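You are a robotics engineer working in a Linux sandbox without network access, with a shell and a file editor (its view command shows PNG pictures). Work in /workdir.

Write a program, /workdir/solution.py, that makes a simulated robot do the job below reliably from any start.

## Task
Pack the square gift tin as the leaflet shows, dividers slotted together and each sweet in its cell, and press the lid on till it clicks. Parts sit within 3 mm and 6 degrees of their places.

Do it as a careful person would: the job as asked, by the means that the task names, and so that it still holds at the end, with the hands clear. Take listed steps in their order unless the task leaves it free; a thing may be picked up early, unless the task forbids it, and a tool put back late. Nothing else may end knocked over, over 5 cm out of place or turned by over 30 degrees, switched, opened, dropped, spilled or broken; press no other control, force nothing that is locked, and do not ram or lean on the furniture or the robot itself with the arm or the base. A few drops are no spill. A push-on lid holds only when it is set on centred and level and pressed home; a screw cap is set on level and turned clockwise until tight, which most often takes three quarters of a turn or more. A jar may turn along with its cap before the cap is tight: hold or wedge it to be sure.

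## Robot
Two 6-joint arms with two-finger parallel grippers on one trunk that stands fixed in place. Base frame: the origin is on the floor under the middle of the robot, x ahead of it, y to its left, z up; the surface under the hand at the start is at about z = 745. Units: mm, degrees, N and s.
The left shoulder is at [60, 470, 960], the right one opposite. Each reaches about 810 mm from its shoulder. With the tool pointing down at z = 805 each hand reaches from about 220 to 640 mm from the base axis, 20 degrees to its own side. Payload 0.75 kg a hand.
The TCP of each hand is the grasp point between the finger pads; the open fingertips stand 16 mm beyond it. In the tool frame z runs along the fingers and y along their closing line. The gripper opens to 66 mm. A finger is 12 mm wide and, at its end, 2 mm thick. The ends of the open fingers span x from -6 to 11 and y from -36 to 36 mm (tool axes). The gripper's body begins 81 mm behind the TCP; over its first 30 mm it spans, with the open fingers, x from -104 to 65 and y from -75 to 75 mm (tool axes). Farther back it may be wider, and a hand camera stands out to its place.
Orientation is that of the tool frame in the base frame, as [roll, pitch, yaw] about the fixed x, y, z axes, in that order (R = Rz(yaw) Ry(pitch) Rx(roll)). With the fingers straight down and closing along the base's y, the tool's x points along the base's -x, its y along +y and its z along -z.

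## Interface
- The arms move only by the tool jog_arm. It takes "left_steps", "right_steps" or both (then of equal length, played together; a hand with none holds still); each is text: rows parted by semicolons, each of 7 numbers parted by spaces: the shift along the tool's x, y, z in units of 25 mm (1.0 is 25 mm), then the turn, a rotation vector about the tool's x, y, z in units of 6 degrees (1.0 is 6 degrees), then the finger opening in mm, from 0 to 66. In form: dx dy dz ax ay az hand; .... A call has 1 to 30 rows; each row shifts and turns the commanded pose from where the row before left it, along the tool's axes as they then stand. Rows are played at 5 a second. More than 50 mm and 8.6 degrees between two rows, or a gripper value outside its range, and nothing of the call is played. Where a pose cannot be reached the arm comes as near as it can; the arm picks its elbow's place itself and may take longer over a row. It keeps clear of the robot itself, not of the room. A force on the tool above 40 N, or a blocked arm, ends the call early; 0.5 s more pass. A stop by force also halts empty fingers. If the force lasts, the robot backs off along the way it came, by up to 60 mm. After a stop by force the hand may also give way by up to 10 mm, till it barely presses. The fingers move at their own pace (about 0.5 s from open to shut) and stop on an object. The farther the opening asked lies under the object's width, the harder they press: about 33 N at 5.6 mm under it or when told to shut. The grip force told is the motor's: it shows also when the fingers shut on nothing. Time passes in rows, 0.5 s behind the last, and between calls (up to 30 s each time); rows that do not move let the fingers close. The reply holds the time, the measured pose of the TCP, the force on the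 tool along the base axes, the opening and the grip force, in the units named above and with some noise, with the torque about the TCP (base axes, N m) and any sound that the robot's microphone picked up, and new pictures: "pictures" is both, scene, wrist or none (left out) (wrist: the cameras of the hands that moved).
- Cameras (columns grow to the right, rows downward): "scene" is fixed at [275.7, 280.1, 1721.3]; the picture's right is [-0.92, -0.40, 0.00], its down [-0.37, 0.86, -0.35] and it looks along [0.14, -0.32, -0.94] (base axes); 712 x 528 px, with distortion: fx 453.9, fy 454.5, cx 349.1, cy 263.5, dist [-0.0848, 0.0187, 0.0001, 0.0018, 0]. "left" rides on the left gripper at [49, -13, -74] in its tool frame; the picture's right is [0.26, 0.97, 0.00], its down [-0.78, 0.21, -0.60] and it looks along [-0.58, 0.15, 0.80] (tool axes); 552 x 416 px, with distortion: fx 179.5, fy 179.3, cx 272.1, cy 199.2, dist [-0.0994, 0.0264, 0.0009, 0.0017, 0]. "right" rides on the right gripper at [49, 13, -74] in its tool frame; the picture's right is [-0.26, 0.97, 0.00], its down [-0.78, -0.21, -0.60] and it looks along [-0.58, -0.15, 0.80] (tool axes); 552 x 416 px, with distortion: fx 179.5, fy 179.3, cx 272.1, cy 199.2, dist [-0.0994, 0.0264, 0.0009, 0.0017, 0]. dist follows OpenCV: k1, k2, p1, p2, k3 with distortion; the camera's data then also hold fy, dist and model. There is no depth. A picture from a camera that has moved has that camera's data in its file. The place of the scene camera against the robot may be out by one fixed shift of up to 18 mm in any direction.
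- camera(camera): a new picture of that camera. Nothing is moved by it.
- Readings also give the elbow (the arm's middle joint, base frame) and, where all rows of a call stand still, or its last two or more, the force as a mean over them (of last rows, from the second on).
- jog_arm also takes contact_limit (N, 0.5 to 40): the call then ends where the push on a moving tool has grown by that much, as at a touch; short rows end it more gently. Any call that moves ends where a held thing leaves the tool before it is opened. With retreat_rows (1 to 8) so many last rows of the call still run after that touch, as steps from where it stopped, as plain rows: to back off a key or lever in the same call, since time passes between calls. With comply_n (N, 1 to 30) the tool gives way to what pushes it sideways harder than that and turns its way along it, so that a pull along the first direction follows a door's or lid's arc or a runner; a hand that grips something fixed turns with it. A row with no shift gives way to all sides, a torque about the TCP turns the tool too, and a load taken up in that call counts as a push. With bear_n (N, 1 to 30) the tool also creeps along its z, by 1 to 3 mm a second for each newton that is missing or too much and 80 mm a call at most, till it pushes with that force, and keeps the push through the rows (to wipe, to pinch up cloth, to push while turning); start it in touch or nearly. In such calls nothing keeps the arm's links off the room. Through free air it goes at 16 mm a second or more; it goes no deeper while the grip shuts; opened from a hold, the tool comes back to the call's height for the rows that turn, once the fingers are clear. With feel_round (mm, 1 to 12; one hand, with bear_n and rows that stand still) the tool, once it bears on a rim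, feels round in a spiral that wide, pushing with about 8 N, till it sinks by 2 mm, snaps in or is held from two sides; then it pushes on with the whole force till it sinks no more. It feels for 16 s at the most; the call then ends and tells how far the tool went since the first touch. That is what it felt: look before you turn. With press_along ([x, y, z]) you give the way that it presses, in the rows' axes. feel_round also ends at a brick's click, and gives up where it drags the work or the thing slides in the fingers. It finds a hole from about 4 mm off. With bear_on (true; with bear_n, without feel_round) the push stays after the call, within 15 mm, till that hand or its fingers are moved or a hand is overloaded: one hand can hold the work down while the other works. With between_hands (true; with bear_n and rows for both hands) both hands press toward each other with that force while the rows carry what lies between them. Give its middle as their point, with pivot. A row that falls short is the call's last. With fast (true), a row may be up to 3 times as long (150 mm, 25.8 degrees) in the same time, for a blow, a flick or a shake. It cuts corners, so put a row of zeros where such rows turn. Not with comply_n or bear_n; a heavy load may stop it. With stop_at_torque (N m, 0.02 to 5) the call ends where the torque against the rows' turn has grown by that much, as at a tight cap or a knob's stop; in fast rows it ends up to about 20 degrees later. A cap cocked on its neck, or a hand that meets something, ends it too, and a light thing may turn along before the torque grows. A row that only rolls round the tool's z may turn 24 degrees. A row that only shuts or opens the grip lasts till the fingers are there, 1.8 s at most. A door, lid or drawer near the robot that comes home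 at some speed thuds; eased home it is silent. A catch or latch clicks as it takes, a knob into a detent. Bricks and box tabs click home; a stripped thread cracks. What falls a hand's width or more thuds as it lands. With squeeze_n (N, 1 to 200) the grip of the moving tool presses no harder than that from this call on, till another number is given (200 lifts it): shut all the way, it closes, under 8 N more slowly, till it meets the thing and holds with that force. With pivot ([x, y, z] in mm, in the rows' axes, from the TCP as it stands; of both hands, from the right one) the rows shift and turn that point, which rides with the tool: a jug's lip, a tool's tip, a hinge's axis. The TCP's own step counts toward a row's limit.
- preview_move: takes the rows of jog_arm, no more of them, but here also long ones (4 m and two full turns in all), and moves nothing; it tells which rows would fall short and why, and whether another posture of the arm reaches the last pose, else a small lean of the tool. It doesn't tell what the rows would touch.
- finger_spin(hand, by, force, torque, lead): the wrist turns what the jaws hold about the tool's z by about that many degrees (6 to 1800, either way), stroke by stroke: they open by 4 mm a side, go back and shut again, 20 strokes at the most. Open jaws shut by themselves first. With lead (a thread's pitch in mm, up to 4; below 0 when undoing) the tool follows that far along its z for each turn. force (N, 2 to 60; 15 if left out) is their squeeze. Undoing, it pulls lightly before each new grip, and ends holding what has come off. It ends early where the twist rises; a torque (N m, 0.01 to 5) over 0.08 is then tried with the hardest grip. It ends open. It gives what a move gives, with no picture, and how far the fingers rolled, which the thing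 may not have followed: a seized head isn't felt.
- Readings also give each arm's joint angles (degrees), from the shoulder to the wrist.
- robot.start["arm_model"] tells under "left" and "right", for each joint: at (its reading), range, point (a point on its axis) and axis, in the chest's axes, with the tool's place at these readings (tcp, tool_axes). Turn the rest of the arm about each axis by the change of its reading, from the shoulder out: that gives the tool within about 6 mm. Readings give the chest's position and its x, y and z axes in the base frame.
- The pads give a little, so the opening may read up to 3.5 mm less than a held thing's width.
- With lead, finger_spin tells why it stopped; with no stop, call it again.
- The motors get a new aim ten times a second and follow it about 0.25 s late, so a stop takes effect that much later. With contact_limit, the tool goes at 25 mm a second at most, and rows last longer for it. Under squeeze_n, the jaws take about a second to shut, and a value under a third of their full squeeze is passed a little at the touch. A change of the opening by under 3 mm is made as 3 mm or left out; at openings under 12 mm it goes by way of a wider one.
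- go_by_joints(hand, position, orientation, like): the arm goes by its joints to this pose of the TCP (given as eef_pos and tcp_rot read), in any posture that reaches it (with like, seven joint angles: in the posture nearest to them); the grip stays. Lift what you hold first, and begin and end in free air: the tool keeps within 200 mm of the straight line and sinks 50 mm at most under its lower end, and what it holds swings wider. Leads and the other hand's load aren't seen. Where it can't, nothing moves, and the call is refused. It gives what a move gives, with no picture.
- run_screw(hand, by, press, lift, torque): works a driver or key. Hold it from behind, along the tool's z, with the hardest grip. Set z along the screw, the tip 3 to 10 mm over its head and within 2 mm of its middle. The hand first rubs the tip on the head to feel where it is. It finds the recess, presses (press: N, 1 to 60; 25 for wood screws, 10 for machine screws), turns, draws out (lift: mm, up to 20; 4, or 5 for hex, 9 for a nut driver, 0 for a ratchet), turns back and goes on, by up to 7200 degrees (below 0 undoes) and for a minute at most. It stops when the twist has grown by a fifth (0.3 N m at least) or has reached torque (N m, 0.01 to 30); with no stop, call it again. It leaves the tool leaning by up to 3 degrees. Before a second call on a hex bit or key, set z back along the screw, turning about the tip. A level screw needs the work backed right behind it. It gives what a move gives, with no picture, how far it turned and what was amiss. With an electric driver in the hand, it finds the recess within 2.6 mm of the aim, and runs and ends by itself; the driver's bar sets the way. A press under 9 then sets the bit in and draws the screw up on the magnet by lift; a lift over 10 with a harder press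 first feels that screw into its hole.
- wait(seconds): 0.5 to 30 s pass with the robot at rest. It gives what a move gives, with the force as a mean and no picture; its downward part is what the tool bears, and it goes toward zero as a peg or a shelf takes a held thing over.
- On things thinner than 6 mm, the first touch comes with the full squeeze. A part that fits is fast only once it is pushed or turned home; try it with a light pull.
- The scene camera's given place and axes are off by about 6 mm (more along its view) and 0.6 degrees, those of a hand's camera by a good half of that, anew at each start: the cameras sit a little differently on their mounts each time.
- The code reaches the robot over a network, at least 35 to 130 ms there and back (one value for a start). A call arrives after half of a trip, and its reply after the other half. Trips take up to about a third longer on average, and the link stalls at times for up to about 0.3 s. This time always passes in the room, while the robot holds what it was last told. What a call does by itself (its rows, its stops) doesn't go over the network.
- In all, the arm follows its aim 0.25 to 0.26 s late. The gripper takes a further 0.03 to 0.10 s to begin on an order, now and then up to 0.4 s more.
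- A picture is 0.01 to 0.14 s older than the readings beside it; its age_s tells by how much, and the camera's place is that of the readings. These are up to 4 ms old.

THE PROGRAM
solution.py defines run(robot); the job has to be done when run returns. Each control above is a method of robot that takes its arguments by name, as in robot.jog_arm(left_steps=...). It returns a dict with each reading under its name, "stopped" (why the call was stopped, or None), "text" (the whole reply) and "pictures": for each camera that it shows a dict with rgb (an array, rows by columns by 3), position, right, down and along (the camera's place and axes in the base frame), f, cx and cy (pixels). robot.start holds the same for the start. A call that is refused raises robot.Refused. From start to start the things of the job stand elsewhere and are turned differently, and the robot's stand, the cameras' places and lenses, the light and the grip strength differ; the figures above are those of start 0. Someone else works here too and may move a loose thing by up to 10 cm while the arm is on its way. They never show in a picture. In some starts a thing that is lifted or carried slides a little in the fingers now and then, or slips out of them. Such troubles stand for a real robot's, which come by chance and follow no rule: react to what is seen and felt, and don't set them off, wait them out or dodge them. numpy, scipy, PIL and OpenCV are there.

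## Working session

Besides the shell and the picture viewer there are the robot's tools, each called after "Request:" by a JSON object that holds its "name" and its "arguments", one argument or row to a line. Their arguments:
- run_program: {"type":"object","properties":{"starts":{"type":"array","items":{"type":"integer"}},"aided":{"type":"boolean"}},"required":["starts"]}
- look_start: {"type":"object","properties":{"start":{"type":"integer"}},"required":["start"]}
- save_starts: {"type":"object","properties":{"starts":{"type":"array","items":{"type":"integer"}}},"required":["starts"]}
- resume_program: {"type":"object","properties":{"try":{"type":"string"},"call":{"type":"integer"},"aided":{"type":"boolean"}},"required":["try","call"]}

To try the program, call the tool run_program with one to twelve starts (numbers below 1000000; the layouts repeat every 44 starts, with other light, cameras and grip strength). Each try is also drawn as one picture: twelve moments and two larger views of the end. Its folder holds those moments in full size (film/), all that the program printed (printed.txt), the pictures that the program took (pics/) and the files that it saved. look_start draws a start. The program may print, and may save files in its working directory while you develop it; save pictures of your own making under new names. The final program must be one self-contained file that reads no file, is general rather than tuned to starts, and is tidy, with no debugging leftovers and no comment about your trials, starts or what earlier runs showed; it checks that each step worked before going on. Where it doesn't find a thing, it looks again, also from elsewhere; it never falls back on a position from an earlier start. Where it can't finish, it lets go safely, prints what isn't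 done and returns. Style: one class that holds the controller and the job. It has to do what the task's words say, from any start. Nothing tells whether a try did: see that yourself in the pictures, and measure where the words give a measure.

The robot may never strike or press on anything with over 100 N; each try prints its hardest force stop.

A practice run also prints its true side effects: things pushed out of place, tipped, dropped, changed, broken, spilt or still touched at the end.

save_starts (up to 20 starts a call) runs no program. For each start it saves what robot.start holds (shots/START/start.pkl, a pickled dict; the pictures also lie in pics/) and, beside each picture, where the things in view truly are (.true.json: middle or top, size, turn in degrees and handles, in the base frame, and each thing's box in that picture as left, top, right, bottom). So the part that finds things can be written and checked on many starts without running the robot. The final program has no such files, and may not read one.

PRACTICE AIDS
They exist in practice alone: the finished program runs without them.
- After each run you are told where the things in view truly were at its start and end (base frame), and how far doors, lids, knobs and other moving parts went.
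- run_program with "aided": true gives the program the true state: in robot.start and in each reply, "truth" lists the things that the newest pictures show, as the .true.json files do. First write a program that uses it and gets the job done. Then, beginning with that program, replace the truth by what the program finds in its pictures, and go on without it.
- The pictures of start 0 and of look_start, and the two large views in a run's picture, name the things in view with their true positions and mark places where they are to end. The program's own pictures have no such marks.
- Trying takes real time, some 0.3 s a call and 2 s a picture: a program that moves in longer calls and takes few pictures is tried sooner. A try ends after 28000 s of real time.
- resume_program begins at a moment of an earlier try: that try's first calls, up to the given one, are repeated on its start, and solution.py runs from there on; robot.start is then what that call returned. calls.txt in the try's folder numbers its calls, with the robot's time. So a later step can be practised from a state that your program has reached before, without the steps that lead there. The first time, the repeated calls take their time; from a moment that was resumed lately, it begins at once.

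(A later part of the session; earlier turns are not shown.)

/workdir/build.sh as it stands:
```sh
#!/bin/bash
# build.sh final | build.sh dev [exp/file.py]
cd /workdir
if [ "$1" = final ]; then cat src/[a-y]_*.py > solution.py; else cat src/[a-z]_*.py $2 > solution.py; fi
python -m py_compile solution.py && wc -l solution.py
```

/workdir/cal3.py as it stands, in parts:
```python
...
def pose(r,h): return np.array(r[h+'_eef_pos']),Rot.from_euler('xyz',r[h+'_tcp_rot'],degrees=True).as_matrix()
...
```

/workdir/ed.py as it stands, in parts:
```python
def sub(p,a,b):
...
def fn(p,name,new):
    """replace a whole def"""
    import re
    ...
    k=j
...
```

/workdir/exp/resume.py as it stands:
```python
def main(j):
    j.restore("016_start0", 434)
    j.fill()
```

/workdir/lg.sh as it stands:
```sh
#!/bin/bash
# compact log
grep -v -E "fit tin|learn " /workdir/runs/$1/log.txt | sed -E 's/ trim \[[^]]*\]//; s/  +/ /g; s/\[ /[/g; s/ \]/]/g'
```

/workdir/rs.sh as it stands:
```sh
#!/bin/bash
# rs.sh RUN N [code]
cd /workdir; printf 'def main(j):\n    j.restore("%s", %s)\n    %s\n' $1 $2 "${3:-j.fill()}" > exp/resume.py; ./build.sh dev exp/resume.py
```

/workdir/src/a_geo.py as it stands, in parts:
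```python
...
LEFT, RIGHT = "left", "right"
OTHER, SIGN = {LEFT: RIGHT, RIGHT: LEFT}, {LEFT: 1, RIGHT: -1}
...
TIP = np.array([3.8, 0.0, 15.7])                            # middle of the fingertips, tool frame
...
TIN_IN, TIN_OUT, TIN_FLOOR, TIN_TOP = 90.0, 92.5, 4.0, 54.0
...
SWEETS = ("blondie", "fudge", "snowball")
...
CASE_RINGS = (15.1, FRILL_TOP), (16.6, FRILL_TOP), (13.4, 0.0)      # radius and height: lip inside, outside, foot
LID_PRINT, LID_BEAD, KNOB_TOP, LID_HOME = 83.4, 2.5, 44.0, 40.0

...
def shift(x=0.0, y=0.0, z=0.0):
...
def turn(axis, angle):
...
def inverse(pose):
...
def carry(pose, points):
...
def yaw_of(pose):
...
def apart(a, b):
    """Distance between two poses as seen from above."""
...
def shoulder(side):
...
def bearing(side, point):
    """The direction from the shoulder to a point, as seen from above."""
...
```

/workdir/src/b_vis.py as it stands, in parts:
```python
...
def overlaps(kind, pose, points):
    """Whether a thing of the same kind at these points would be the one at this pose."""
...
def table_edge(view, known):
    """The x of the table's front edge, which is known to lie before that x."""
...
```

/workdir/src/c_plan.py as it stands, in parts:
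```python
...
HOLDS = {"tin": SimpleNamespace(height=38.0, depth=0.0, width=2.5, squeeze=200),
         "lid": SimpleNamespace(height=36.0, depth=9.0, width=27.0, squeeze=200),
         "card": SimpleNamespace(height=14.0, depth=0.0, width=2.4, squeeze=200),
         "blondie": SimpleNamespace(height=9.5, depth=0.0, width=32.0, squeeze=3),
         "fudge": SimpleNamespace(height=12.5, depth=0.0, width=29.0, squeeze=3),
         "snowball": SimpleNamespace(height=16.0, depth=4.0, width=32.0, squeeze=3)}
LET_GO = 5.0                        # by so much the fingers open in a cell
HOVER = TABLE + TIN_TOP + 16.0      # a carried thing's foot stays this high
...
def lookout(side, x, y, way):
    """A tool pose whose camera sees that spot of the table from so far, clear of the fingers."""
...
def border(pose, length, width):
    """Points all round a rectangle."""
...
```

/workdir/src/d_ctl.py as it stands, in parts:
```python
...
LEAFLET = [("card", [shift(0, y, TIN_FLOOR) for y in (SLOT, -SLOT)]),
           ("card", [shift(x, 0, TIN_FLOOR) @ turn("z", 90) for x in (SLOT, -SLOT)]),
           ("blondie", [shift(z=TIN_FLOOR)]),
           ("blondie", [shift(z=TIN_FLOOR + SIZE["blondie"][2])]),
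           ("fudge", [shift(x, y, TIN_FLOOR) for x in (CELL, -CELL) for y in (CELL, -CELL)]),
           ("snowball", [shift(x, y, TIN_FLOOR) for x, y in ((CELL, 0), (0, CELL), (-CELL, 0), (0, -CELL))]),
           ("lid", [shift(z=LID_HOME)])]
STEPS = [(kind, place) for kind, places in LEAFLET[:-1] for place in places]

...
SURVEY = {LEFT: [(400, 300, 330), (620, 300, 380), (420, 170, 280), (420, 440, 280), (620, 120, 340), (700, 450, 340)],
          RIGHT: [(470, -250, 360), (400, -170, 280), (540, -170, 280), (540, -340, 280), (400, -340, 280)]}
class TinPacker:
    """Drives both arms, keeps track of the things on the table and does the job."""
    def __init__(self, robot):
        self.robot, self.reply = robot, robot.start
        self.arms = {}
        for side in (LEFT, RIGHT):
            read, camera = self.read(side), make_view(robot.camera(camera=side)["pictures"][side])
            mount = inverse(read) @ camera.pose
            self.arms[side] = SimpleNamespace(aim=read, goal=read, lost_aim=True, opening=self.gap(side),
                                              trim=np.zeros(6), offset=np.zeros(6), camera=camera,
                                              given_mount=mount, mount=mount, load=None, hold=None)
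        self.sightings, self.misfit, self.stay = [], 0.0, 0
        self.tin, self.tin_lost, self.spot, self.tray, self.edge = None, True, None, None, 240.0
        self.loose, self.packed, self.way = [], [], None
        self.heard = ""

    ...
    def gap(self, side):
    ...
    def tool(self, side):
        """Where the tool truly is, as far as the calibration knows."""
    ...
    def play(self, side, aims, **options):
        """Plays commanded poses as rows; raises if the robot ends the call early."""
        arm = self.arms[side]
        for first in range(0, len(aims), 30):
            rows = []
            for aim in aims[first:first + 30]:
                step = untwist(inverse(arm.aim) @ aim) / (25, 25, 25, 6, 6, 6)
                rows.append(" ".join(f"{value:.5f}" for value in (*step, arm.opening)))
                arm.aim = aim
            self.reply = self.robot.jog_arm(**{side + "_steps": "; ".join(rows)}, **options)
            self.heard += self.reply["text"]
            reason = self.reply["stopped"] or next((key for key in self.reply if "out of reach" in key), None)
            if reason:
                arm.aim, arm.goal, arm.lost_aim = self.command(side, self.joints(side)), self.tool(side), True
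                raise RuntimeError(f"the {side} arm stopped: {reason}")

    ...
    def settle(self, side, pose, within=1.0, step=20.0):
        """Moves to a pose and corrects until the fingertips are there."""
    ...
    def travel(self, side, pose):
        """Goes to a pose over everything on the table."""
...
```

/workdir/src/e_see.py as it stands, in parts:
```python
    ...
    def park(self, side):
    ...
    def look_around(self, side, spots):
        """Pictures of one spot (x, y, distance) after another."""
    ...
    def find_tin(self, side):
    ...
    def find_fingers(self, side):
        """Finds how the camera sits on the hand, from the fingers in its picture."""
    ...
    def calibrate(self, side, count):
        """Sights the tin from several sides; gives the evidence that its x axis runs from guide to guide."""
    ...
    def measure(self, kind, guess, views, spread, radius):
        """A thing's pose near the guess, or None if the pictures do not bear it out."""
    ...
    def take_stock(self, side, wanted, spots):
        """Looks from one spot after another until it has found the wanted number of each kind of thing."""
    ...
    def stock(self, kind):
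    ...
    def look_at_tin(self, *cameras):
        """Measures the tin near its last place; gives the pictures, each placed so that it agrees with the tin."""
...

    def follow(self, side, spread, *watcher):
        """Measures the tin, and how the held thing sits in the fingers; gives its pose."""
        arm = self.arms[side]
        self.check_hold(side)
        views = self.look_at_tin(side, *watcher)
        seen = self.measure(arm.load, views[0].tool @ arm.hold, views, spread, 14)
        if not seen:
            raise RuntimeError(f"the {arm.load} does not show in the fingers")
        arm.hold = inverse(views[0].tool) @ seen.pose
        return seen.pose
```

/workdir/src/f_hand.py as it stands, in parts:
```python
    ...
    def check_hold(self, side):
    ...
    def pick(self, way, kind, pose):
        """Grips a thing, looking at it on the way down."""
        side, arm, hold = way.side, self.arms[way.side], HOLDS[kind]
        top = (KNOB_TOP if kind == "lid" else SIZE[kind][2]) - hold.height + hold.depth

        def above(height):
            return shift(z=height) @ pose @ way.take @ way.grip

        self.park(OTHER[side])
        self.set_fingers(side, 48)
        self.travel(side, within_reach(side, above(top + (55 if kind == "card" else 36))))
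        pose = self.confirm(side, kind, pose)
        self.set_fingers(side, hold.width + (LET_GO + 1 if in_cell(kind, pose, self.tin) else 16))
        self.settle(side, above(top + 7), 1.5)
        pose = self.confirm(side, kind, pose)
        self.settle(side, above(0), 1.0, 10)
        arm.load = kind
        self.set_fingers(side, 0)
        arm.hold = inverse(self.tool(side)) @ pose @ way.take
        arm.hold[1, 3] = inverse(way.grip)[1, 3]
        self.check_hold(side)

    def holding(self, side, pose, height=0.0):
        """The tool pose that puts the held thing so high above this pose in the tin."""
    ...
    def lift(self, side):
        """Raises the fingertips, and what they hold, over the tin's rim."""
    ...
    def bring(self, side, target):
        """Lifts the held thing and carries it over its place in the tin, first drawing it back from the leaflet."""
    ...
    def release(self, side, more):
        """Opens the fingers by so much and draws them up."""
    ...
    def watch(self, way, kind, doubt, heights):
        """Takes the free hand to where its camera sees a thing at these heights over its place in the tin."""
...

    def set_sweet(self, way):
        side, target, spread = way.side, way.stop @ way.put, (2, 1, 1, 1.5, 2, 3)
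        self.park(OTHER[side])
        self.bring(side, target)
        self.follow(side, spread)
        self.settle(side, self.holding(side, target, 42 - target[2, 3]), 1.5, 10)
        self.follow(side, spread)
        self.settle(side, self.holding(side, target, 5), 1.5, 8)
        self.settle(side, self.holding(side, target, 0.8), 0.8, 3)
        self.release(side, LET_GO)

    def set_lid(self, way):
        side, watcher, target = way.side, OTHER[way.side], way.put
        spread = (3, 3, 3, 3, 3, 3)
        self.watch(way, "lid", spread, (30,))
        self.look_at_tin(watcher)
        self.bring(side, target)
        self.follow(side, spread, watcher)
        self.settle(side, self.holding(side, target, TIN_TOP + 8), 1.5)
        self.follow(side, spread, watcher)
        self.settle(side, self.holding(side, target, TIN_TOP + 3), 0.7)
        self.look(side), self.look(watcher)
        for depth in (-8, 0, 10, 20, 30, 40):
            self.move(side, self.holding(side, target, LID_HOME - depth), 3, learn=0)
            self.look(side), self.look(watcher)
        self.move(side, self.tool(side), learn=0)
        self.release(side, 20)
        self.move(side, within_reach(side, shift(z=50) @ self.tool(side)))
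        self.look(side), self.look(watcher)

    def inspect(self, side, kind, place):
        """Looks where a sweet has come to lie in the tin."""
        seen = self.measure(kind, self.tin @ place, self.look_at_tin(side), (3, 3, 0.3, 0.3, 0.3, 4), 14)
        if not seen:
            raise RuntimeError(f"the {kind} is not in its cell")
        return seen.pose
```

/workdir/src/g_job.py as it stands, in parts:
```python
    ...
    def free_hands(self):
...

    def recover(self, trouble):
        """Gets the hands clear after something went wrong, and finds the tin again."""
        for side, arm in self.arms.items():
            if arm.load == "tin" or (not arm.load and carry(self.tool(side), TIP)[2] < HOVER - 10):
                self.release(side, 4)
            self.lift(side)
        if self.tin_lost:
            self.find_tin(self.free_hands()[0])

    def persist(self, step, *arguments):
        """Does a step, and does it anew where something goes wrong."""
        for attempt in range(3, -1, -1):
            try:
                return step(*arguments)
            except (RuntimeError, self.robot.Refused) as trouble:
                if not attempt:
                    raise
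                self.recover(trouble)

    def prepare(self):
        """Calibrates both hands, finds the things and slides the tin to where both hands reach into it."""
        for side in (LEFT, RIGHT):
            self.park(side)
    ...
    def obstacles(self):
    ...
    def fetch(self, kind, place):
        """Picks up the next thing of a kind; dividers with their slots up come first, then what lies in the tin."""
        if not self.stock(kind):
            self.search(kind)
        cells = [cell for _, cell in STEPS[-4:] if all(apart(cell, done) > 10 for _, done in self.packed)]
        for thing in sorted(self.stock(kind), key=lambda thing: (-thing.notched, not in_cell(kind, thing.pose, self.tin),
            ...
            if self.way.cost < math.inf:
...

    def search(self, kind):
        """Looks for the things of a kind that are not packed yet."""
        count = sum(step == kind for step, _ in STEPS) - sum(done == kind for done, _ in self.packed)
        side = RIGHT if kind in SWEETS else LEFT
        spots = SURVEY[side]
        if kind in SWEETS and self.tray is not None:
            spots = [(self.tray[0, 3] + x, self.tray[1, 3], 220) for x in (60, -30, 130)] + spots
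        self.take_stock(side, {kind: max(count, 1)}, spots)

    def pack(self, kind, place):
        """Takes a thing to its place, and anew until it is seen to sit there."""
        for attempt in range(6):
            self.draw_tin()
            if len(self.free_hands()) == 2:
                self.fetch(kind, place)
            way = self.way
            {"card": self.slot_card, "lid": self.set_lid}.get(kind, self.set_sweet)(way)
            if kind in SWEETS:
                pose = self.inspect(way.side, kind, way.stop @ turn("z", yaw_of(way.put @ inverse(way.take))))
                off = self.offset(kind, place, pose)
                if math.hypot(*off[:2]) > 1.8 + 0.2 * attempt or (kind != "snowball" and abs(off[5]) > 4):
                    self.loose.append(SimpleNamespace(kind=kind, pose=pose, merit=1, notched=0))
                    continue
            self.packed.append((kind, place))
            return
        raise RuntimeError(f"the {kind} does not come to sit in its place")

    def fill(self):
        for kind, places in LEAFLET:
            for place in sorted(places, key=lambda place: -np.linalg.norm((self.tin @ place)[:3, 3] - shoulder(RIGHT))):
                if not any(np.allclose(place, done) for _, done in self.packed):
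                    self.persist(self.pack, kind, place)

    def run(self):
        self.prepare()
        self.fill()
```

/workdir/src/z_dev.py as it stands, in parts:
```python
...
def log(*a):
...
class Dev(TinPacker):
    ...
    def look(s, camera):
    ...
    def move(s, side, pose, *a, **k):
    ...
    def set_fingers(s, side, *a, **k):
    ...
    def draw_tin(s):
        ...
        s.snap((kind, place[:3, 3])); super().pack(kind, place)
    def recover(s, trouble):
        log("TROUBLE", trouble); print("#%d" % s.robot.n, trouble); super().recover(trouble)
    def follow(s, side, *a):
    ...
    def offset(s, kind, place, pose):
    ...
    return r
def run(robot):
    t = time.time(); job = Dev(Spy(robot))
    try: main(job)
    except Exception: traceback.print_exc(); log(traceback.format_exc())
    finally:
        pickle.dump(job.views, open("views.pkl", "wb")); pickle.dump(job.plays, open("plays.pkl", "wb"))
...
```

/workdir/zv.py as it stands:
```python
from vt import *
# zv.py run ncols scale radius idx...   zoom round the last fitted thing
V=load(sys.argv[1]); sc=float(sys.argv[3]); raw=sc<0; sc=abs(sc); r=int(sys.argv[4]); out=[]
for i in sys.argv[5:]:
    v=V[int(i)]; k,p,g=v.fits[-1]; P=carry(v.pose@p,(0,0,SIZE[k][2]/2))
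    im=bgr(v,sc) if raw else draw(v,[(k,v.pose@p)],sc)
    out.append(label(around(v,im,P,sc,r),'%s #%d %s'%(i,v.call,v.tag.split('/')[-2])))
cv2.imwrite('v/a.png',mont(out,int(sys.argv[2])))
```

View /workdir/v/a.png

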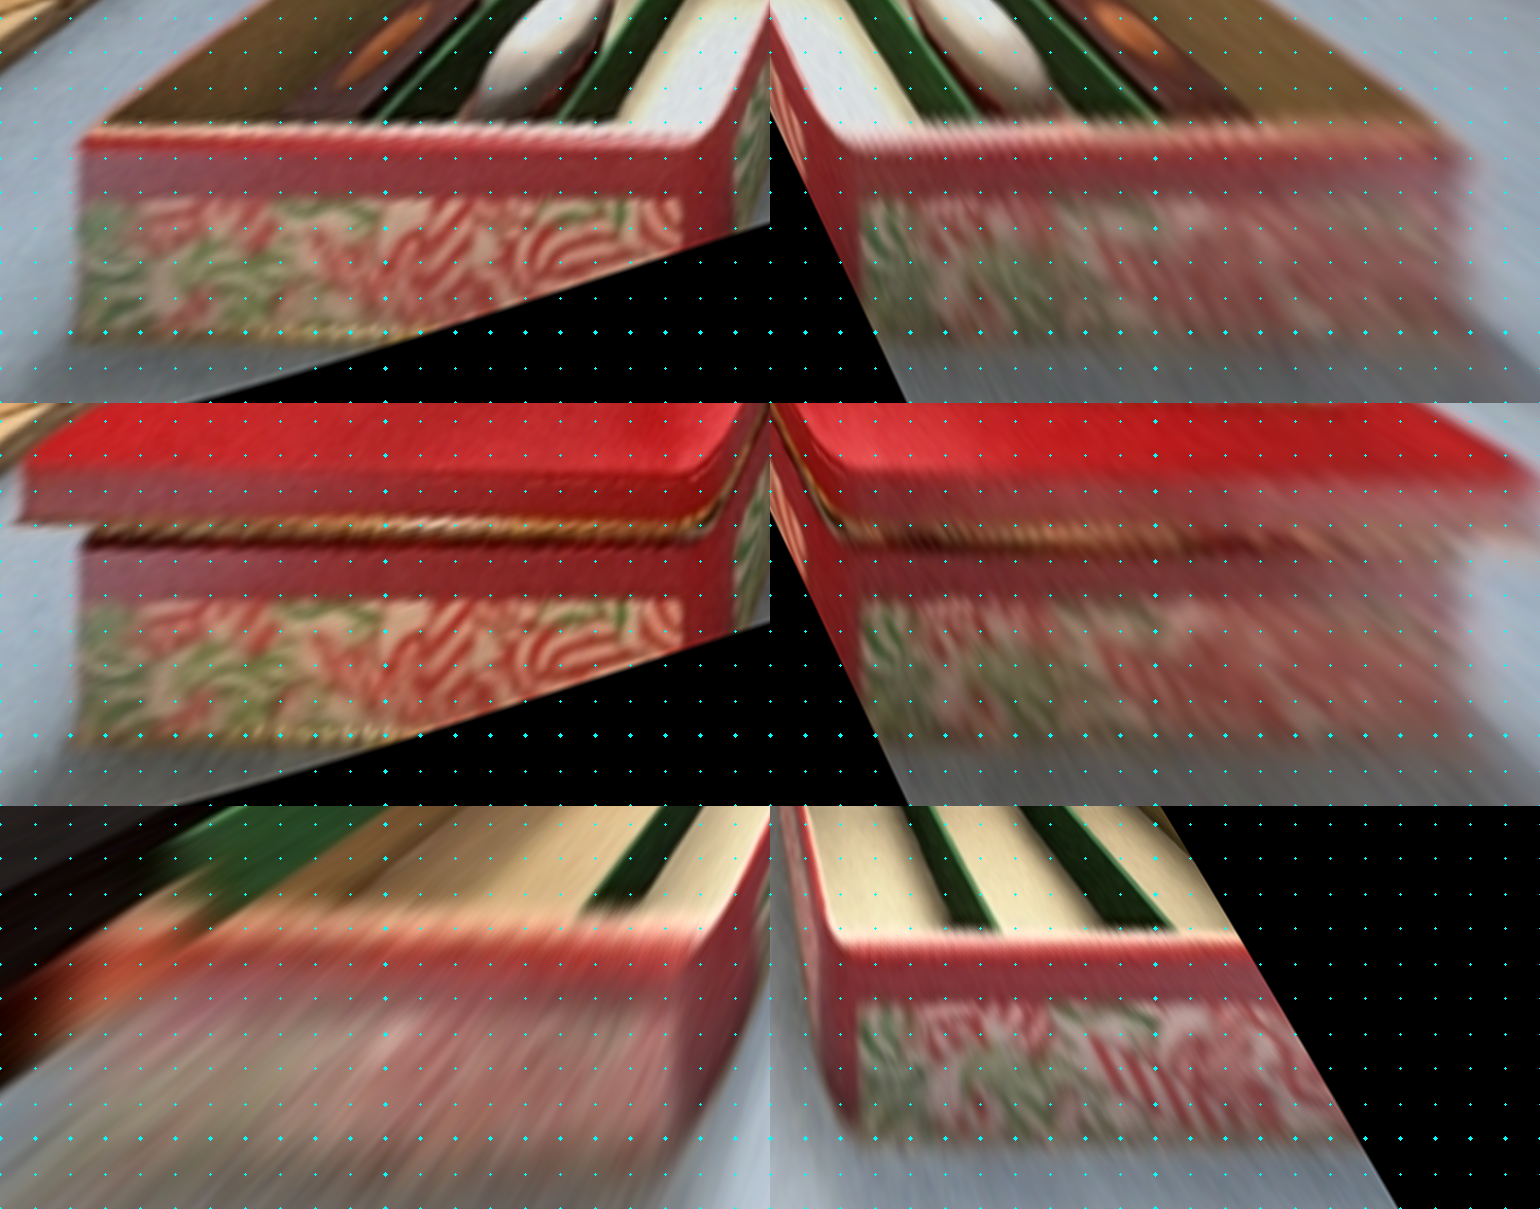

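```bash
cd /workdir && python - <<'E'
from ed import *
fn('e_see','follow','''
    def follow(self, side, spread, *watcher):
        """Measures the tin, unless the lid hides it, and how the held thing sits in the fingers; gives its pose."""
        arm, cameras = self.arms[side], (side, *watcher)
        self.check_hold(side)
        views = [self.look(camera) for camera in cameras] if arm.load == "lid" else self.look_at_tin(*cameras)
        seen = self.measure(arm.load, views[0].tool @ arm.hold, views, spread, 14)
        if not seen:
            raise RuntimeError(f"the {arm.load} does not show in the fingers")
        arm.hold = inverse(views[0].tool) @ seen.pose
        return seen.pose
''')
sub('f_hand','''        self.settle(side, self.holding(side, target, TIN_TOP + 8), 1.5)
        self.follow(side, spread, watcher)
        self.settle(side, self.holding(side, target, TIN_TOP + 3), 0.7)
        self.look(side), self.look(watcher)
        for depth in (-8, 0, 10, 20, 30, 40):
            self.move(side, self.holding(side, target, LID_HOME - depth), 3, learn=0)
            self.look(side), self.look(watcher)
''','''        self.settle(side, self.holding(side, target, TIN_TOP + 5), 1.5)
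        self.follow(side, spread, watcher)
        self.settle(side, self.holding(side, target, TIN_TOP + 3), 0.7)
        self.follow(side, spread, watcher)
        for depth in (-8, 0, 10, 20, 30, 40):
            self.heard = ""
            self.move(side, self.holding(side, target, LID_HOME - depth), 3, learn=0)
            self.follow(side, spread, watcher)
            if "click" in self.heard:
                break
''')
E
./rs.sh 017_start0 565
```

```text
1510 solution.py
```

Request:
{"name": "resume_program", "arguments": {
  "try": "017_start0",
  "call": 565,
  "aided": true
}}

```text
start 0: the program ran to its end; ended at 1055 s after 81 calls; force stops 0; side effects: none; picture: runs/018_start0/film.png
truly, at the start (base frame, mm): square gift tin middle [523.0, 1.0, 772.0], turned -34.0 degrees; card divider middle [297.0, 256.0, 767.0], turned -70.0 degrees; card divider middle [334.0, 270.0, 767.0], turned -70.0 degrees; card divider middle [372.0, 284.0, 767.0], turned -70.0 degrees; card divider middle [410.0, 297.0, 767.0], turned -70.0 degrees; pecan fudge square middle [360.0, -211.0, 762.0], turned -101.0 degrees; pecan fudge square middle [417.0, -307.0, 762.0], turned -94.0 degrees; pecan fudge square middle [488.0, -220.0, 762.0], turned -87.0 degrees; pecan fudge square middle [478.0, -340.0, 762.0], turned -101.0 degrees; snowball cookie middle [355.0, -271.0, 765.0], turned -94.0 degrees; snowball cookie middle [422.0, -244.0, 765.0], turned -87.0 degrees; snowball cookie middle [483.0, -280.0, 765.0], turned -101.0 degrees; snowball cookie middle [544.0, -317.0, 765.0], turned -94.0 degrees; blondie square middle [351.0, -330.0, 758.0], turned -87.0 degrees; blondie square middle [549.0, -253.0, 758.0], turned -101.0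 degrees; square tin lid middle [565.0, 267.0, 767.0], turned -93.0 degrees
truly, at the end (base frame, mm): square gift tin middle [394.0, -29.0, 772.0], turned -11.0 degrees; pecan fudge square middle [415.0, -312.0, 762.0], turned -92.0 degrees; square tin lid middle [394.0, -29.0, 808.0], turned -101.0 degrees; oblong serving dish middle [451.0, -278.0, 750.0], turned -94.0 degrees; divider holder middle [351.0, 276.0, 753.0], turned -70.0 degrees; gift tin leaflet middle [786.0, 66.0, 878.0], turned -91.0 degrees
#19 the left arm stopped: stopped in row 6 (left hand): the held thing left the tool; the commanded pose is now the measured one
#23 the lid is not in the fingers
calls 81 sim 1055 real 104
```

```bash
cd /workdir && ./lg.sh 018_start0 | cut -c1-220 | tail -n +14
```

```text
 #14 move l [560. 262.4 772.8] miss [-0.4 0.1 0.7] F [-1.1, 0.4, -1.2] gap 42.7
 #15 fingers l (0,) {} 26.5 33.3
 #16 fingers r (0,) {} 0.0 23.7
 #17 move r [259. -153.8 954.6] miss [-2.9 -0.9 -1.2] F [-0.2, -0.8, -0.4] gap 0.0
 #19 jog_arm {'stopped in row 6 (left hand)': 'the held thing left the tool; the commanded pose is now the measured one'} stopped in row 6 (left hand): the held thing left the tool; the commanded pose is now the measured
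TROUBLE the left arm stopped: stopped in row 6 (left hand): the held thing left the tool; the commanded pose is now the measured one
 #20 move l [559.5 263. 843.1] miss [0.6 -0.6 -4.2] F [3.8, -2.6, -0.1] gap 0.0
SNAP 585 ('lid', array([0., 0., 40.])) t 976
 #20 fingers r (0,) {} 0.0 23.5
 #21 move r [259.6 -153. 954.6] miss [-2. -1.6 -1.5] F [0.3, -0.4, 0.1] gap 0.0
 #23 move l [560. 262.4 843.1] miss [1.9 -0.3 -0.3] F [0.9, -0.3, -0.6] gap 0.0
TROUBLE the lid is not in the fingers
SNAP 588 ('lid', array([0., 0., 40.])) t 981
 #23 fingers l (0,) {} 0.0 24.5
 #24 move r [360. -430. 1000.] miss [-1.1 -1.5 0.6] F [-1.4, 0.6, -1.8] gap 0.0
 #26 move l [414.1 292.9 984.8] miss [-4. 1.1 -0.5] F [-1.3, 1.2, -0.4] gap 0.0
 #28 move l [573.8 314. 1031.4] miss [1.6 0.5 -3.7] F [9.4, -2.8, 3.6] gap 0.0
 fit lid [5] at [560.3 262.7 746.2] 86.3 d [-1.1 1.1 1.2 0.1 0.2 -0.7] n 278 0.96
 stock [('lid', [560.0, 263.0], 86, 0.78)]
 PICK left lid [560. 263.] [0. 0.] cost 2.7 lean 8 roll 0 0 yaw -94 turn -90
 #30 fingers l (48,) {} 48.1 0.0
 #31 move l [561.2 261.8 845.] miss [-1.4 -2.2 0.5] F [0.1, 0.3, -0.9] gap 48.1
 #32 move l [561.2 261.8 826.3] miss [-2. -1.9 0.6] F [5.6, -2.7, -0.4] gap 48.1
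 fit lid [6] at [560.5 264.1 746.3] 86.3 d [1.4 -0.1 0. 0.1 0.1 0.] n 194 0.92
 #34 fingers l (43.0,) {} 43.1 0.1
 #35 move l [561.4 263.1 797.3] miss [-2. 0.9 2.] F [1.7, -0.5, 0.5] gap 43.1
 #36 move l [561.4 263.1 797.3] miss [-3. -0.4 0.6] F [-2.1, 0.8, -1.6] gap 43.1
 #37 move l [561.4 263.1 797.3] miss [-1.1 -1.4 3.9] F [0.3, -0.2, 0.1] gap 43.1
 #38 move l [561.4 263.1 797.3] miss [-1.5 -0. -0.3] F [0.7, 0.2, -0.6] gap 43.1
 fit lid [7] at [560.6 264.4 745.6] 86.4 d [0.3 -0. -0.6 0. 0.1 0.] n 171 0.90
 #40 move l [561.4 263.5 772.7] miss [-0.5 -1.2 0.1] F [5.2, -2.6, -1.3] gap 43.1
 #41 move l [561.4 263.5 772.7] miss [-0.6 -0.7 0.1] F [-0.6, -0.2, -0.8] gap 43.1
 #42 fingers l (0,) {} 26.5 33.5
 #42 fingers r (0,) {} 0.0 23.6
 #43 move r [259.3 -152.9 954.6] miss [-3.4 -3.1 -3.1] F [0.0, -2.3, -0.4] gap 0.0
 #45 move l [561. 262.6 842.4] miss [-0.8 0.9 -1.7] F [3.9, -1.0, -1.5] gap 26.5
 #46 move l [450.3 263.5 840.7] miss [-1.2 -0.3 -1.5] F [2.2, -1.8, -1.8] gap 26.5
 #47 move l [379.9 -21.3 842.] miss [-2.2 -0.1 -0.3] F [-0.5, -0.2, -2.1] gap 26.4
 fit lid [9, 10] at [377.7 -19.8 809.4] -101.8 d [-0.8 0.3 -5. 1.3 1.3 -0.1] n 351 0.80
 follow lid in tin [1.81 -0.26 64.69] [1.16 1.42 89.77] tip [0.74 1.01 32.42]
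 #50 move l [380.3 -21.4 836.1] miss [0.5 1.3 -2.3] F [2.9, -4.7, -1.4] gap 26.4
 #51 move l [380.3 -21.4 836.1] miss [0.9 1.8 -0.9] F [-0.2, 1.6, -2.2] gap 26.4
 #52 move l [380.3 -21.4 836.1] miss [1.3 0.8 0.9] F [0.1, 0.2, -1.3] gap 26.4
 fit lid [11, 12] at [380.7 -19.7 804.5] -101.4 d [0.1 -0.1 0. 0. 0.1 0.1] n 349 0.79
 follow lid in tin [-1.11 -0.97 59.85] [0.17 0.17 90.17] tip [0.58 1.15 32.42]
 #55 move l [380.4 -21.3 834.1] miss [0. 0.5 -0.3] F [1.9, -2.8, -1.3] gap 26.4
 fit lid [13, 14] at [379.5 -19.9 801.4] -101.6 d [-0. 0.1 0. -0.1 -0.1 0.] n 361 0.82
 follow lid in tin [-0.03 -0.6 56.73] [-0.12 -0.04 89.98] tip [0.66 0.97 32.38]
 #58 move l [380.2 -21.3 825.] miss [0.2 1.1 -0.8] F [-3.4, 6.0, -1.3] gap 26.4
 fit lid [15, 16] at [379.7 -19.7 791.9] -101.4 d [0.4 0.4 -0. 0.8 -0.7 -0.1] n 359 0.82
 follow lid in tin [-0.24 -0.77 47.23] [0.5 -0.6 90.14] tip [0.62 1.03 32.38]
 #61 move l [380.3 -21.3 817.] miss [0.6 -0.1 3.2] F [-3.8, 6.7, -1.8] gap 26.4
 fit lid [17, 18] at [379.7 -20.1 787.4] -101.6 d [-0.4 -0.3 -0.5 0.1 0.2 -0.2] n 344 0.79
 follow lid in tin [-0.29 -0.4 42.71] [0.1 0.22 89.94] tip [0.93 1.38 32.89]
 #64 move l [380.5 -21.6 807.5] miss [2.1 -2.1 10.9] F [-3.6, 5.6, 1.5] gap 26.4
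 fit lid [19, 20] at [381.7 -22.5 785.6] -101.4 d [-0.5 -0.1 0.1 -0.1 0.8 0.1] n 321 0.74
 follow lid in tin [-2.67 1.56 40.95] [0.47 0.2 90.1] tip [0.92 1.47 32.8]
 #67 jog_arm {'heard': 'snap'} 
 #67 move l [380.6 -21.6 797.5] miss [3.8 -4.7 19.4] F [-4.6, 7.7, 10.6] gap 26.4
 fit lid [21, 22] at [383.5 -25.2 784.6] -101.1 d [-0.7 -0.3 0.6 -1.1 1.4 0.2] n 300 0.77
 follow lid in tin [-5.02 3.84 39.96] [0.19 0.17 90.42] tip [0.81 1.15 32.23]
 #70 move l [380.3 -21.5 786.9] miss [6.6 -8.9 27.2] F [-3.2, 5.8, 16.8] gap 26.5
 fit lid [23, 24] at [385.4 -28.4 784.6] -101.1 d [-2. -1.6 2.9 -1.8 2.5 0.2] n 285 0.74
 follow lid in tin [-7.56 6.54 39.99] [0.09 0.17 90.49] tip [1.53 1.83 29.48]
 #73 move l [380.8 -22.3 774.1] miss [8.5 -12.8 34.] F [0.1, -0.4, 18.3] gap 26.6
 fit lid [25, 26] at [386.7 -30.6 784.5] -101.0 d [-3.6 -2.6 6.1 -2.2 3.2 -0.1] n 286 0.76
 follow lid in tin [-9.28 8.48 39.81] [0.23 0.22 90.55] tip [3.8 3.5 23.74]
 #76 move l [389.4 -35.1 808.2] miss [-0.2 -0.2 0.2] F [-0.8, 1.2, -0.9] gap 26.6
 #77 fingers l (46.6,) {} 46.6 0.1
 #78 move l [389.4 -35.3 815.] miss [0.3 -0.9 0.6] F [1.7, -4.1, 0.6] gap 46.6
 #79 move l [389.7 -36.2 865.6] miss [0.1 -0.1 1.5] F [2.4, -4.2, 1.3] gap 46.6
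```

```bash
cd /workdir && python - <<'E'
from ed import *
sub('a_geo','83.4, 2.5, 44.0, 40.0','83.4, 2.5, 44.0, 40.5')
sub('d_ctl','''self.heard += self.reply["text"]''','''self.heard += str(self.reply.get("heard", ""))''')
sub('d_ctl','load=None, hold=None)','load=None, hold=None, source=None)')
fn('f_hand','check_hold','''
    def holds(self, side):
        """Whether the fingers still stand as wide as their load; if not, its kind has to be looked for anew."""
        arm = self.arms[side]
        if arm.load and not max(0.4, HOLDS[arm.load].width - 9) < self.gap(side) < HOLDS[arm.load].width + 7:
            self.loose = [thing for thing in self.loose if thing.kind != arm.load]
            arm.load = None
        return bool(arm.load)

    def check_hold(self, side):
        kind = self.arms[side].load
        if not self.holds(side):
            raise RuntimeError(f"the {kind} is not in the fingers")
''')
sub('f_hand','''        arm.load = kind
''','''        arm.load, arm.source = kind, pose @ way.take
''')
sub('f_hand','''inverse(self.tool(side)) @ pose @ way.take
''','''inverse(self.tool(side)) @ arm.source
''')
fn('f_hand','set_sweet','''
    def set_sweet(self, way):
        side, target = way.side, way.stop @ way.put
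        self.park(OTHER[side])
        self.bring(side, target)
        self.follow(side, (3, 1, 2.5, 1.5, 3, 3))
        self.settle(side, self.holding(side, target, 42 - target[2, 3]), 2.5, 10)
        self.follow(side, (2, 1, 1.5, 1.5, 2, 3))
        self.settle(side, self.holding(side, target, 5), 2, 8)
        self.settle(side, self.holding(side, target, 0.8), 0.9, 3)
        self.release(side, LET_GO)
''')
fn('f_hand','set_lid','''
    def set_lid(self, way):
        """Sets the lid on centred and level, and presses harder and harder until it clicks."""
        side, watcher, target, spread = way.side, OTHER[way.side], way.stop @ way.put, (3, 3, 4, 3, 3, 3)
        self.watch(way, "lid", spread, (30,))
        self.look_at_tin(watcher)
        self.tin_lost = True
        self.bring(side, target)
        for height, within in ((21, 2), (17, 0.8)):
            self.follow(side, spread, watcher)
            self.settle(side, self.holding(side, target, height), within)
        self.heard = ""
        self.move(side, self.holding(side, target, -2), 3, learn=0)
        if np.any(np.abs(self.offset("lid", target, self.follow(side, spread, watcher))) > (5, 5, 6, 2.5, 2.5, 2)):
            raise RuntimeError("the lid does not go over the rim")
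        seat = self.holding(side, target)
        inward = turn("z", bearing(side, seat[:3, 3]))
        for depth in (18, 26, 34, 44, 54):
            self.move(side, shift(*carry(inward, (-0.35 * depth, 0, -depth))) @ seat, 3, learn=0)
            if "snap" in self.heard or "click" in self.heard:
                self.move(side, self.tool(side), learn=0)
                self.release(side, 20)
                return
        raise RuntimeError("the lid does not click")
''')
fn('f_hand','inspect','''
    def put_back(self, side):
        """Sets what the hand holds down where it came from."""
        source = inverse(self.tin) @ self.arms[side].source
        self.park(OTHER[side])
        self.bring(side, source)
        self.settle(side, self.holding(side, source, 10), 0.8)
        self.move(side, self.holding(side, source), 3, learn=0)
        self.release(side, 10)
''')
fn('g_job','recover','''
    def recover(self, trouble):
        """Gets the hands clear after something went wrong, and finds the tin again."""
        self.reply = self.robot.wait(seconds=1)
        for side, arm in self.arms.items():
            if (not self.holds(side) or arm.load == "tin") and carry(self.tool(side), TIP)[2] < HOVER - 10:
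                self.release(side, 4)
            self.lift(side)
        if self.tin_lost:
            self.find_tin(self.free_hands()[0])
''')
fn('g_job','persist','''
    def persist(self, step, *arguments):
        """Does a step, and does it anew where something goes wrong."""
        trouble = None
        for _ in range(7):
            try:
                if trouble:
                    self.recover(trouble)
                return step(*arguments)
            except (RuntimeError, self.robot.Refused) as error:
                trouble = error
        raise trouble
''')
fn('g_job','prepare','''
    def survey(self, side, wanted):
        """Calibrates a hand and finds the things on its side of the table."""
        self.park(OTHER[side])
        if self.tin is None:
            self.park(side)
            self.find_tin(side)
        self.find_fingers(side)
        self.calibrate(side, 5)
        self.take_stock(side, wanted, SURVEY[side])

    def find_table_edge(self):
        self.edge = np.r_[self.obstacles(), border(self.tin, 186, 186)][:, 0].min()
        for view in self.look_around(LEFT, [(self.edge - 20, 0, 330)]):
            self.edge = table_edge(view, self.edge)

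    def find_guides(self):
        """Calibrates both hands where the tin is packed, and lays its x axis from guide to guide."""
        if sum(self.calibrate(side, 5) for side in (RIGHT, LEFT)) < 0:
            self.tin = self.tin @ turn("z", 90)
''')
fn('g_job','search','''
    def search(self, kind):
        """Looks for the things of a kind that are not packed yet: on the table, then in the tin's free cells."""
        count = sum(step == kind for step, _ in self.to_do())
        side = RIGHT if kind in SWEETS else LEFT
        spots = SURVEY[side]
        if kind in SWEETS and self.tray is not None:
            spots = [(self.tray[0, 3] + x, self.tray[1, 3], 220) for x in (60, -30, 130)] + spots
        self.take_stock(side, {kind: count}, spots)
        if kind in SWEETS and len(self.stock(kind)) < count:
            views = self.look_into_tin(side, 0)
            for _, place in self.to_do()[:-1]:
                seen = self.measure(kind, self.tin @ place, views, (7, 7, 0.3, 0.3, 0.3, 20), 24)
                if seen and not any(overlaps(kind, thing.pose, seen.pose[:3, 3]) for thing in self.stock(kind)):
                    self.loose.append(SimpleNamespace(kind=kind, pose=seen.pose, merit=1, notched=0))

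    def look_into_tin(self, side, aside):
        pose = lookout(side, self.tin[0, 3] + aside, self.tin[1, 3], 230)
        if pose is None:
            raise RuntimeError(f"the {side} camera cannot look into the tin")
        self.park(OTHER[side])
        self.set_fingers(side, 48)
        self.travel(side, pose)
        return self.look_at_tin(side)

    def judge(self, kind, place, pose, within):
        """Counts a sweet as packed if it sits so near its place, else as loose."""
        off = self.offset(kind, place, pose)
        if math.hypot(*off[:2]) < within and (kind == "snowball" or abs(off[5]) < 2 * within):
            self.packed.append((kind, place))
        else:
            self.loose.append(SimpleNamespace(kind=kind, pose=pose, merit=1, notched=0))

    def to_do(self):
        return [(kind, place) for kind, place in STEPS if not any(np.allclose(place, done) for _, done in self.packed)]
''')
fn('g_job','pack','''
    def pack(self, kind, place):
        """Takes a thing to its place, and anew until it is seen to sit there."""
        count = len(self.packed)
        for attempt in range(6):
            self.draw_tin()
            if len(self.free_hands()) == 2:
                self.fetch(kind, place)
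            way = self.way
            if kind in SWEETS:
                self.set_sweet(way)
                guess = self.tin @ way.stop @ turn("z", yaw_of(way.put @ inverse(way.take)))
                seen = self.measure(kind, guess, self.look_at_tin(way.side), (3, 3, 0.3, 0.3, 0.3, 4), 14)
                if not seen:
                    self.loose = [thing for thing in self.loose if thing.kind != kind]
                    raise RuntimeError(f"the {kind} is not in its cell")
                self.judge(kind, place, seen.pose, 1.9 + 0.2 * attempt)
            else:
                (self.slot_card if kind == "card" else self.set_lid)(way)
                self.packed.append((kind, place))
            if len(self.packed) > count:
                return
        raise RuntimeError(f"the {kind} does not come to sit in its place")

    def review(self):
        """Looks whether the sweets round the stack are still in their places, before the lid hides them."""
        views = self.look_into_tin(RIGHT, 0)
        for kind, place in STEPS[6:-1]:
            self.packed = [entry for entry in self.packed if not np.allclose(entry[1], place)]
            seen = self.measure(kind, self.tin @ place, views, (3, 3, 0.3, 0.3, 0.3, 4), 14)
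            self.judge(kind, place, seen.pose if seen else self.tin @ place, 2.7)
''')
fn('g_job','fill','''
    def fill(self, steps):
        """Does what is left of these steps of the leaflet, the places farthest from the tray first."""
        for kind, places in steps:
            for place in sorted(places, key=lambda place: -np.linalg.norm((self.tin @ place)[:3, 3] - shoulder(RIGHT))):
                if any(place is left for _, left in self.to_do()):
                    self.persist(self.pack, kind, place)

    def withdraw(self):
        """Lets go of anything still held and takes both hands clear."""
        self.tin_lost = False
        for side in self.arms:
            if self.holds(side):
                self.put_back(side)
        for side in self.arms:
            self.park(side)

    def finish(self):
        self.fill(LEAFLET[:-1])
        self.persist(self.review)
        self.fill(LEAFLET)
''')
fn('g_job','run','''
    def run(self):
        try:
            self.persist(self.survey, RIGHT, {"fudge": 4, "blondie": 2})
            self.persist(self.survey, LEFT, {"card": 4, "lid": 1})
            for step in (self.find_table_edge, self.draw_tin, self.find_guides):
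                self.persist(step)
            self.finish()
            print("The tin is packed and its lid has clicked.")
        except (RuntimeError, self.robot.Refused) as trouble:
            print(f"Not done: {', '.join(kind for kind, _ in self.to_do())} ({trouble}).")
        try:
            self.persist(self.withdraw)
        except (RuntimeError, self.robot.Refused) as trouble:
            print(f"The hands are not clear ({trouble}).")
''')
sub('d_ctl','for kind, places in LEAFLET[:-1] for','for kind, places in LEAFLET for')
sub('g_job','''cells = [cell for _, cell in STEPS[-4:] if all(apart(cell, done) > 10 for _, done in self.packed)]''','''cells = [cell for step, cell in self.to_do() if step == "snowball"]''')
open('src/y_run.py','w').write('''

def run(robot):
    TinPacker(robot).run()
''')
sub('z_dev','''    def recover(s, trouble):
        log("TROUBLE", trouble); print("#%d" % s.robot.n, trouble)''','''    def recover(s, trouble):
        log("TROUBLE", trouble); print("#%d" % s.robot.n, str(trouble).replace("; the commanded pose is now the measured one", ""))''')
E
./build.sh dev
```

```text
1593 solution.py
```

Request:
{"name": "run_program", "arguments": {
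  "starts": [1,6,11,15],
  "aided": true
}}

```text
start 1: the program ran to its end; ended at 1063 s after 583 calls; force stops 0; side effects: none; picture: runs/019_start1/film.png
truly, at the start (base frame, mm): 
truly, at the end (base frame, mm): square gift tin middle [327.0, 3.0, 772.0], turned -92.0 degrees; square tin lid middle [327.0, 3.0, 808.0], turned -92.0 degrees; green gumdrop middle [362.0, 506.0, 770.0], turned -90.0 degrees; lollipop middle [482.0, 512.0, 781.0], turned -90.0 degrees; red gumdrop middle [422.0, 506.0, 770.0], turned -90.0 degrees; yellow gumdrop middle [392.0, 554.0, 770.0], turned -90.0 degrees; lollipop middle [547.0, 512.0, 781.0], turned -90.0 degrees; candy board middle [462.0, 530.0, 754.0], turned -90.0 degrees; oblong serving dish middle [451.0, -314.0, 750.0], turned -68.0 degrees; peppermint stick middle [514.0, 555.0, 768.0], turned -90.0 degrees; green tree cookie middle [402.0, 650.0, 788.0], turned -90.0 degrees; divider holder middle [348.0, 214.0, 753.0], turned -94.0 degrees; green tree cookie middle [452.0, 650.0, 788.0], turned -90.0 degrees; white tree cookie middle [502.0, 650.0, 796.0], turned -90.0 degrees; short slotted holder middle [477.0, 650.0, 753.0], turned -90.0 degrees; white tree cookie middle [552.0, 650.0, 796.0], turned -90.0 degrees
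#470 the snowball is not where it was
The tin is packed and its lid has clicked.
calls 583 sim 1063 real 905

start 6: the program ran to its end; ended at 533 s after 252 calls; force stops 0; side effects: none; picture: runs/019_start6/film.png
truly, at the start (base frame, mm): 
truly, at the end (base frame, mm): square gift tin middle [385.0, 4.0, 772.0], turned 2.0 degrees; card divider middle [384.0, 34.0, 763.0], turned 2.0 degrees; card divider middle [401.0, 325.0, 767.0], turned -96.0 degrees; card divider middle [441.0, 321.0, 767.0], turned -96.0 degrees; card divider middle [481.0, 317.0, 767.0], turned -96.0 degrees; pecan fudge square middle [423.0, -167.0, 762.0], turned -99.0 degrees; pecan fudge square middle [483.0, -262.0, 762.0], turned -92.0 degrees; pecan fudge square middle [550.0, -172.0, 762.0], turned -85.0 degrees; pecan fudge square middle [545.0, -292.0, 762.0], turned -99.0 degrees; snowball cookie middle [420.0, -227.0, 765.0], turned -92.0 degrees; snowball cookie middle [485.0, -198.0, 765.0], turned -85.0 degrees; snowball cookie middle [548.0, -232.0, 765.0], turned -99.0 degrees; snowball cookie middle [610.0, -267.0, 765.0], turned -92.0 degrees; blondie square middle [417.0, -287.0, 758.0], turned -85.0 degrees; blondie square middle [613.0, -203.0, 758.0], turned -99.0 degrees; square tin lid middle [683.0, 346.0, 767.0], turned -73.0 degrees
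#163 the card is not where it was
#177 the card is not where it was
#191 the card is not where it was
#206 the card is not where it was
#220 the card is not where it was
#236 the card is not where it was
Not done: card, card, card, blondie, blondie, fudge, fudge, fudge, fudge, snowball, snowball, snowball, snowball, lid (the card is not where it was).
calls 252 sim 533 real 343

start 11: the program ran to its end; ended at 1264 s after 732 calls; force stops 0; side effects: none; picture: runs/019_start11/film.png
truly, at the start (base frame, mm): 
truly, at the end (base frame, mm): square gift tin middle [378.0, 12.0, 772.0], turned -89.0 degrees; card divider middle [348.0, 11.0, 763.0], turned -89.0 degrees; card divider middle [408.0, 12.0, 763.0], turned -89.0 degrees; card divider middle [378.0, 41.0, 763.0], turned 1.0 degrees; card divider middle [379.0, -19.0, 763.0], turned 1.0 degrees; pecan fudge square middle [419.0, -218.0, 762.0], turned -91.0 degrees; pecan fudge square middle [438.0, -49.0, 762.0], turned -90.0 degrees; pecan fudge square middle [435.0, 72.0, 762.0], turned -88.0 degrees; pecan fudge square middle [315.0, 70.0, 762.0], turned -89.0 degrees; snowball cookie middle [425.0, -278.0, 765.0], turned -84.0 degrees; snowball cookie middle [486.0, -239.0, 765.0], turned -77.0 degrees; snowball cookie middle [553.0, -264.0, 765.0], turned -91.0 degrees; snowball cookie middle [620.0, -289.0, 765.0], turned -84.0 degrees; blondie square middle [377.0, 12.0, 776.0], turned 1.0 degrees; blondie square middle [378.0, 11.0, 758.0], turned 1.0 degrees; square tin lid middle [603.0, 308.0, 767.0], turned -93.0 degrees
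#370 the fudge is not where it was
#403 the fudge is not where it was
#436 the fudge is not where it was
#541 the fudge is not where it was
#571 the fudge is not where it was
#601 the fudge is not where it was
#636 the fudge is not where it was
#668 the fudge is not where it was
#700 the fudge is not where it was
Not done: fudge, fudge, snowball, snowball, snowball, snowball, lid (the fudge is not where it was).
calls 732 sim 1264 real 1032

start 15: the program ran to its end; ended at 618 s after 319 calls; force stops 0; side effects: none; picture: runs/019_start15/film.png
truly, at the start (base frame, mm): 
truly, at the end (base frame, mm): square gift tin middle [341.0, -11.0, 772.0], turned -180.0 degrees; card divider middle [341.0, 19.0, 763.0], turned 0.0 degrees; card divider middle [327.0, 273.0, 767.0], turned -97.0 degrees; card divider middle [367.0, 268.0, 767.0], turned -97.0 degrees; card divider middle [407.0, 264.0, 767.0], turned -97.0 degrees; pecan fudge square middle [327.0, -167.0, 762.0], turned -99.0 degrees; pecan fudge square middle [389.0, -261.0, 762.0], turned -92.0 degrees; pecan fudge square middle [455.0, -170.0, 762.0], turned -85.0 degrees; pecan fudge square middle [452.0, -290.0, 762.0], turned -99.0 degrees; snowball cookie middle [326.0, -227.0, 765.0], turned -92.0 degrees; snowball cookie middle [391.0, -197.0, 765.0], turned -85.0 degrees; snowball cookie middle [454.0, -230.0, 765.0], turned -99.0 degrees; snowball cookie middle [517.0, -264.0, 765.0], turned -92.0 degrees; blondie square middle [324.0, -287.0, 758.0], turned -85.0 degrees; blondie square middle [519.0, -200.0, 758.0], turned -99.0 degrees; square tin lid middle [702.0, 295.0, 767.0], turned -176.0 degrees
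#110 the card is not where it was
#193 the card is not where it was
#212 the card is not where it was
#236 the card is not where it was
#262 the card is not where it was
#281 the card is not where it was
#299 the card is not where it was
Not done: card, card, card, blondie, blondie, fudge, fudge, fudge, fudge, snowball, snowball, snowball, snowball, lid (the card is not where it was).
calls 319 sim 618 real 460
```

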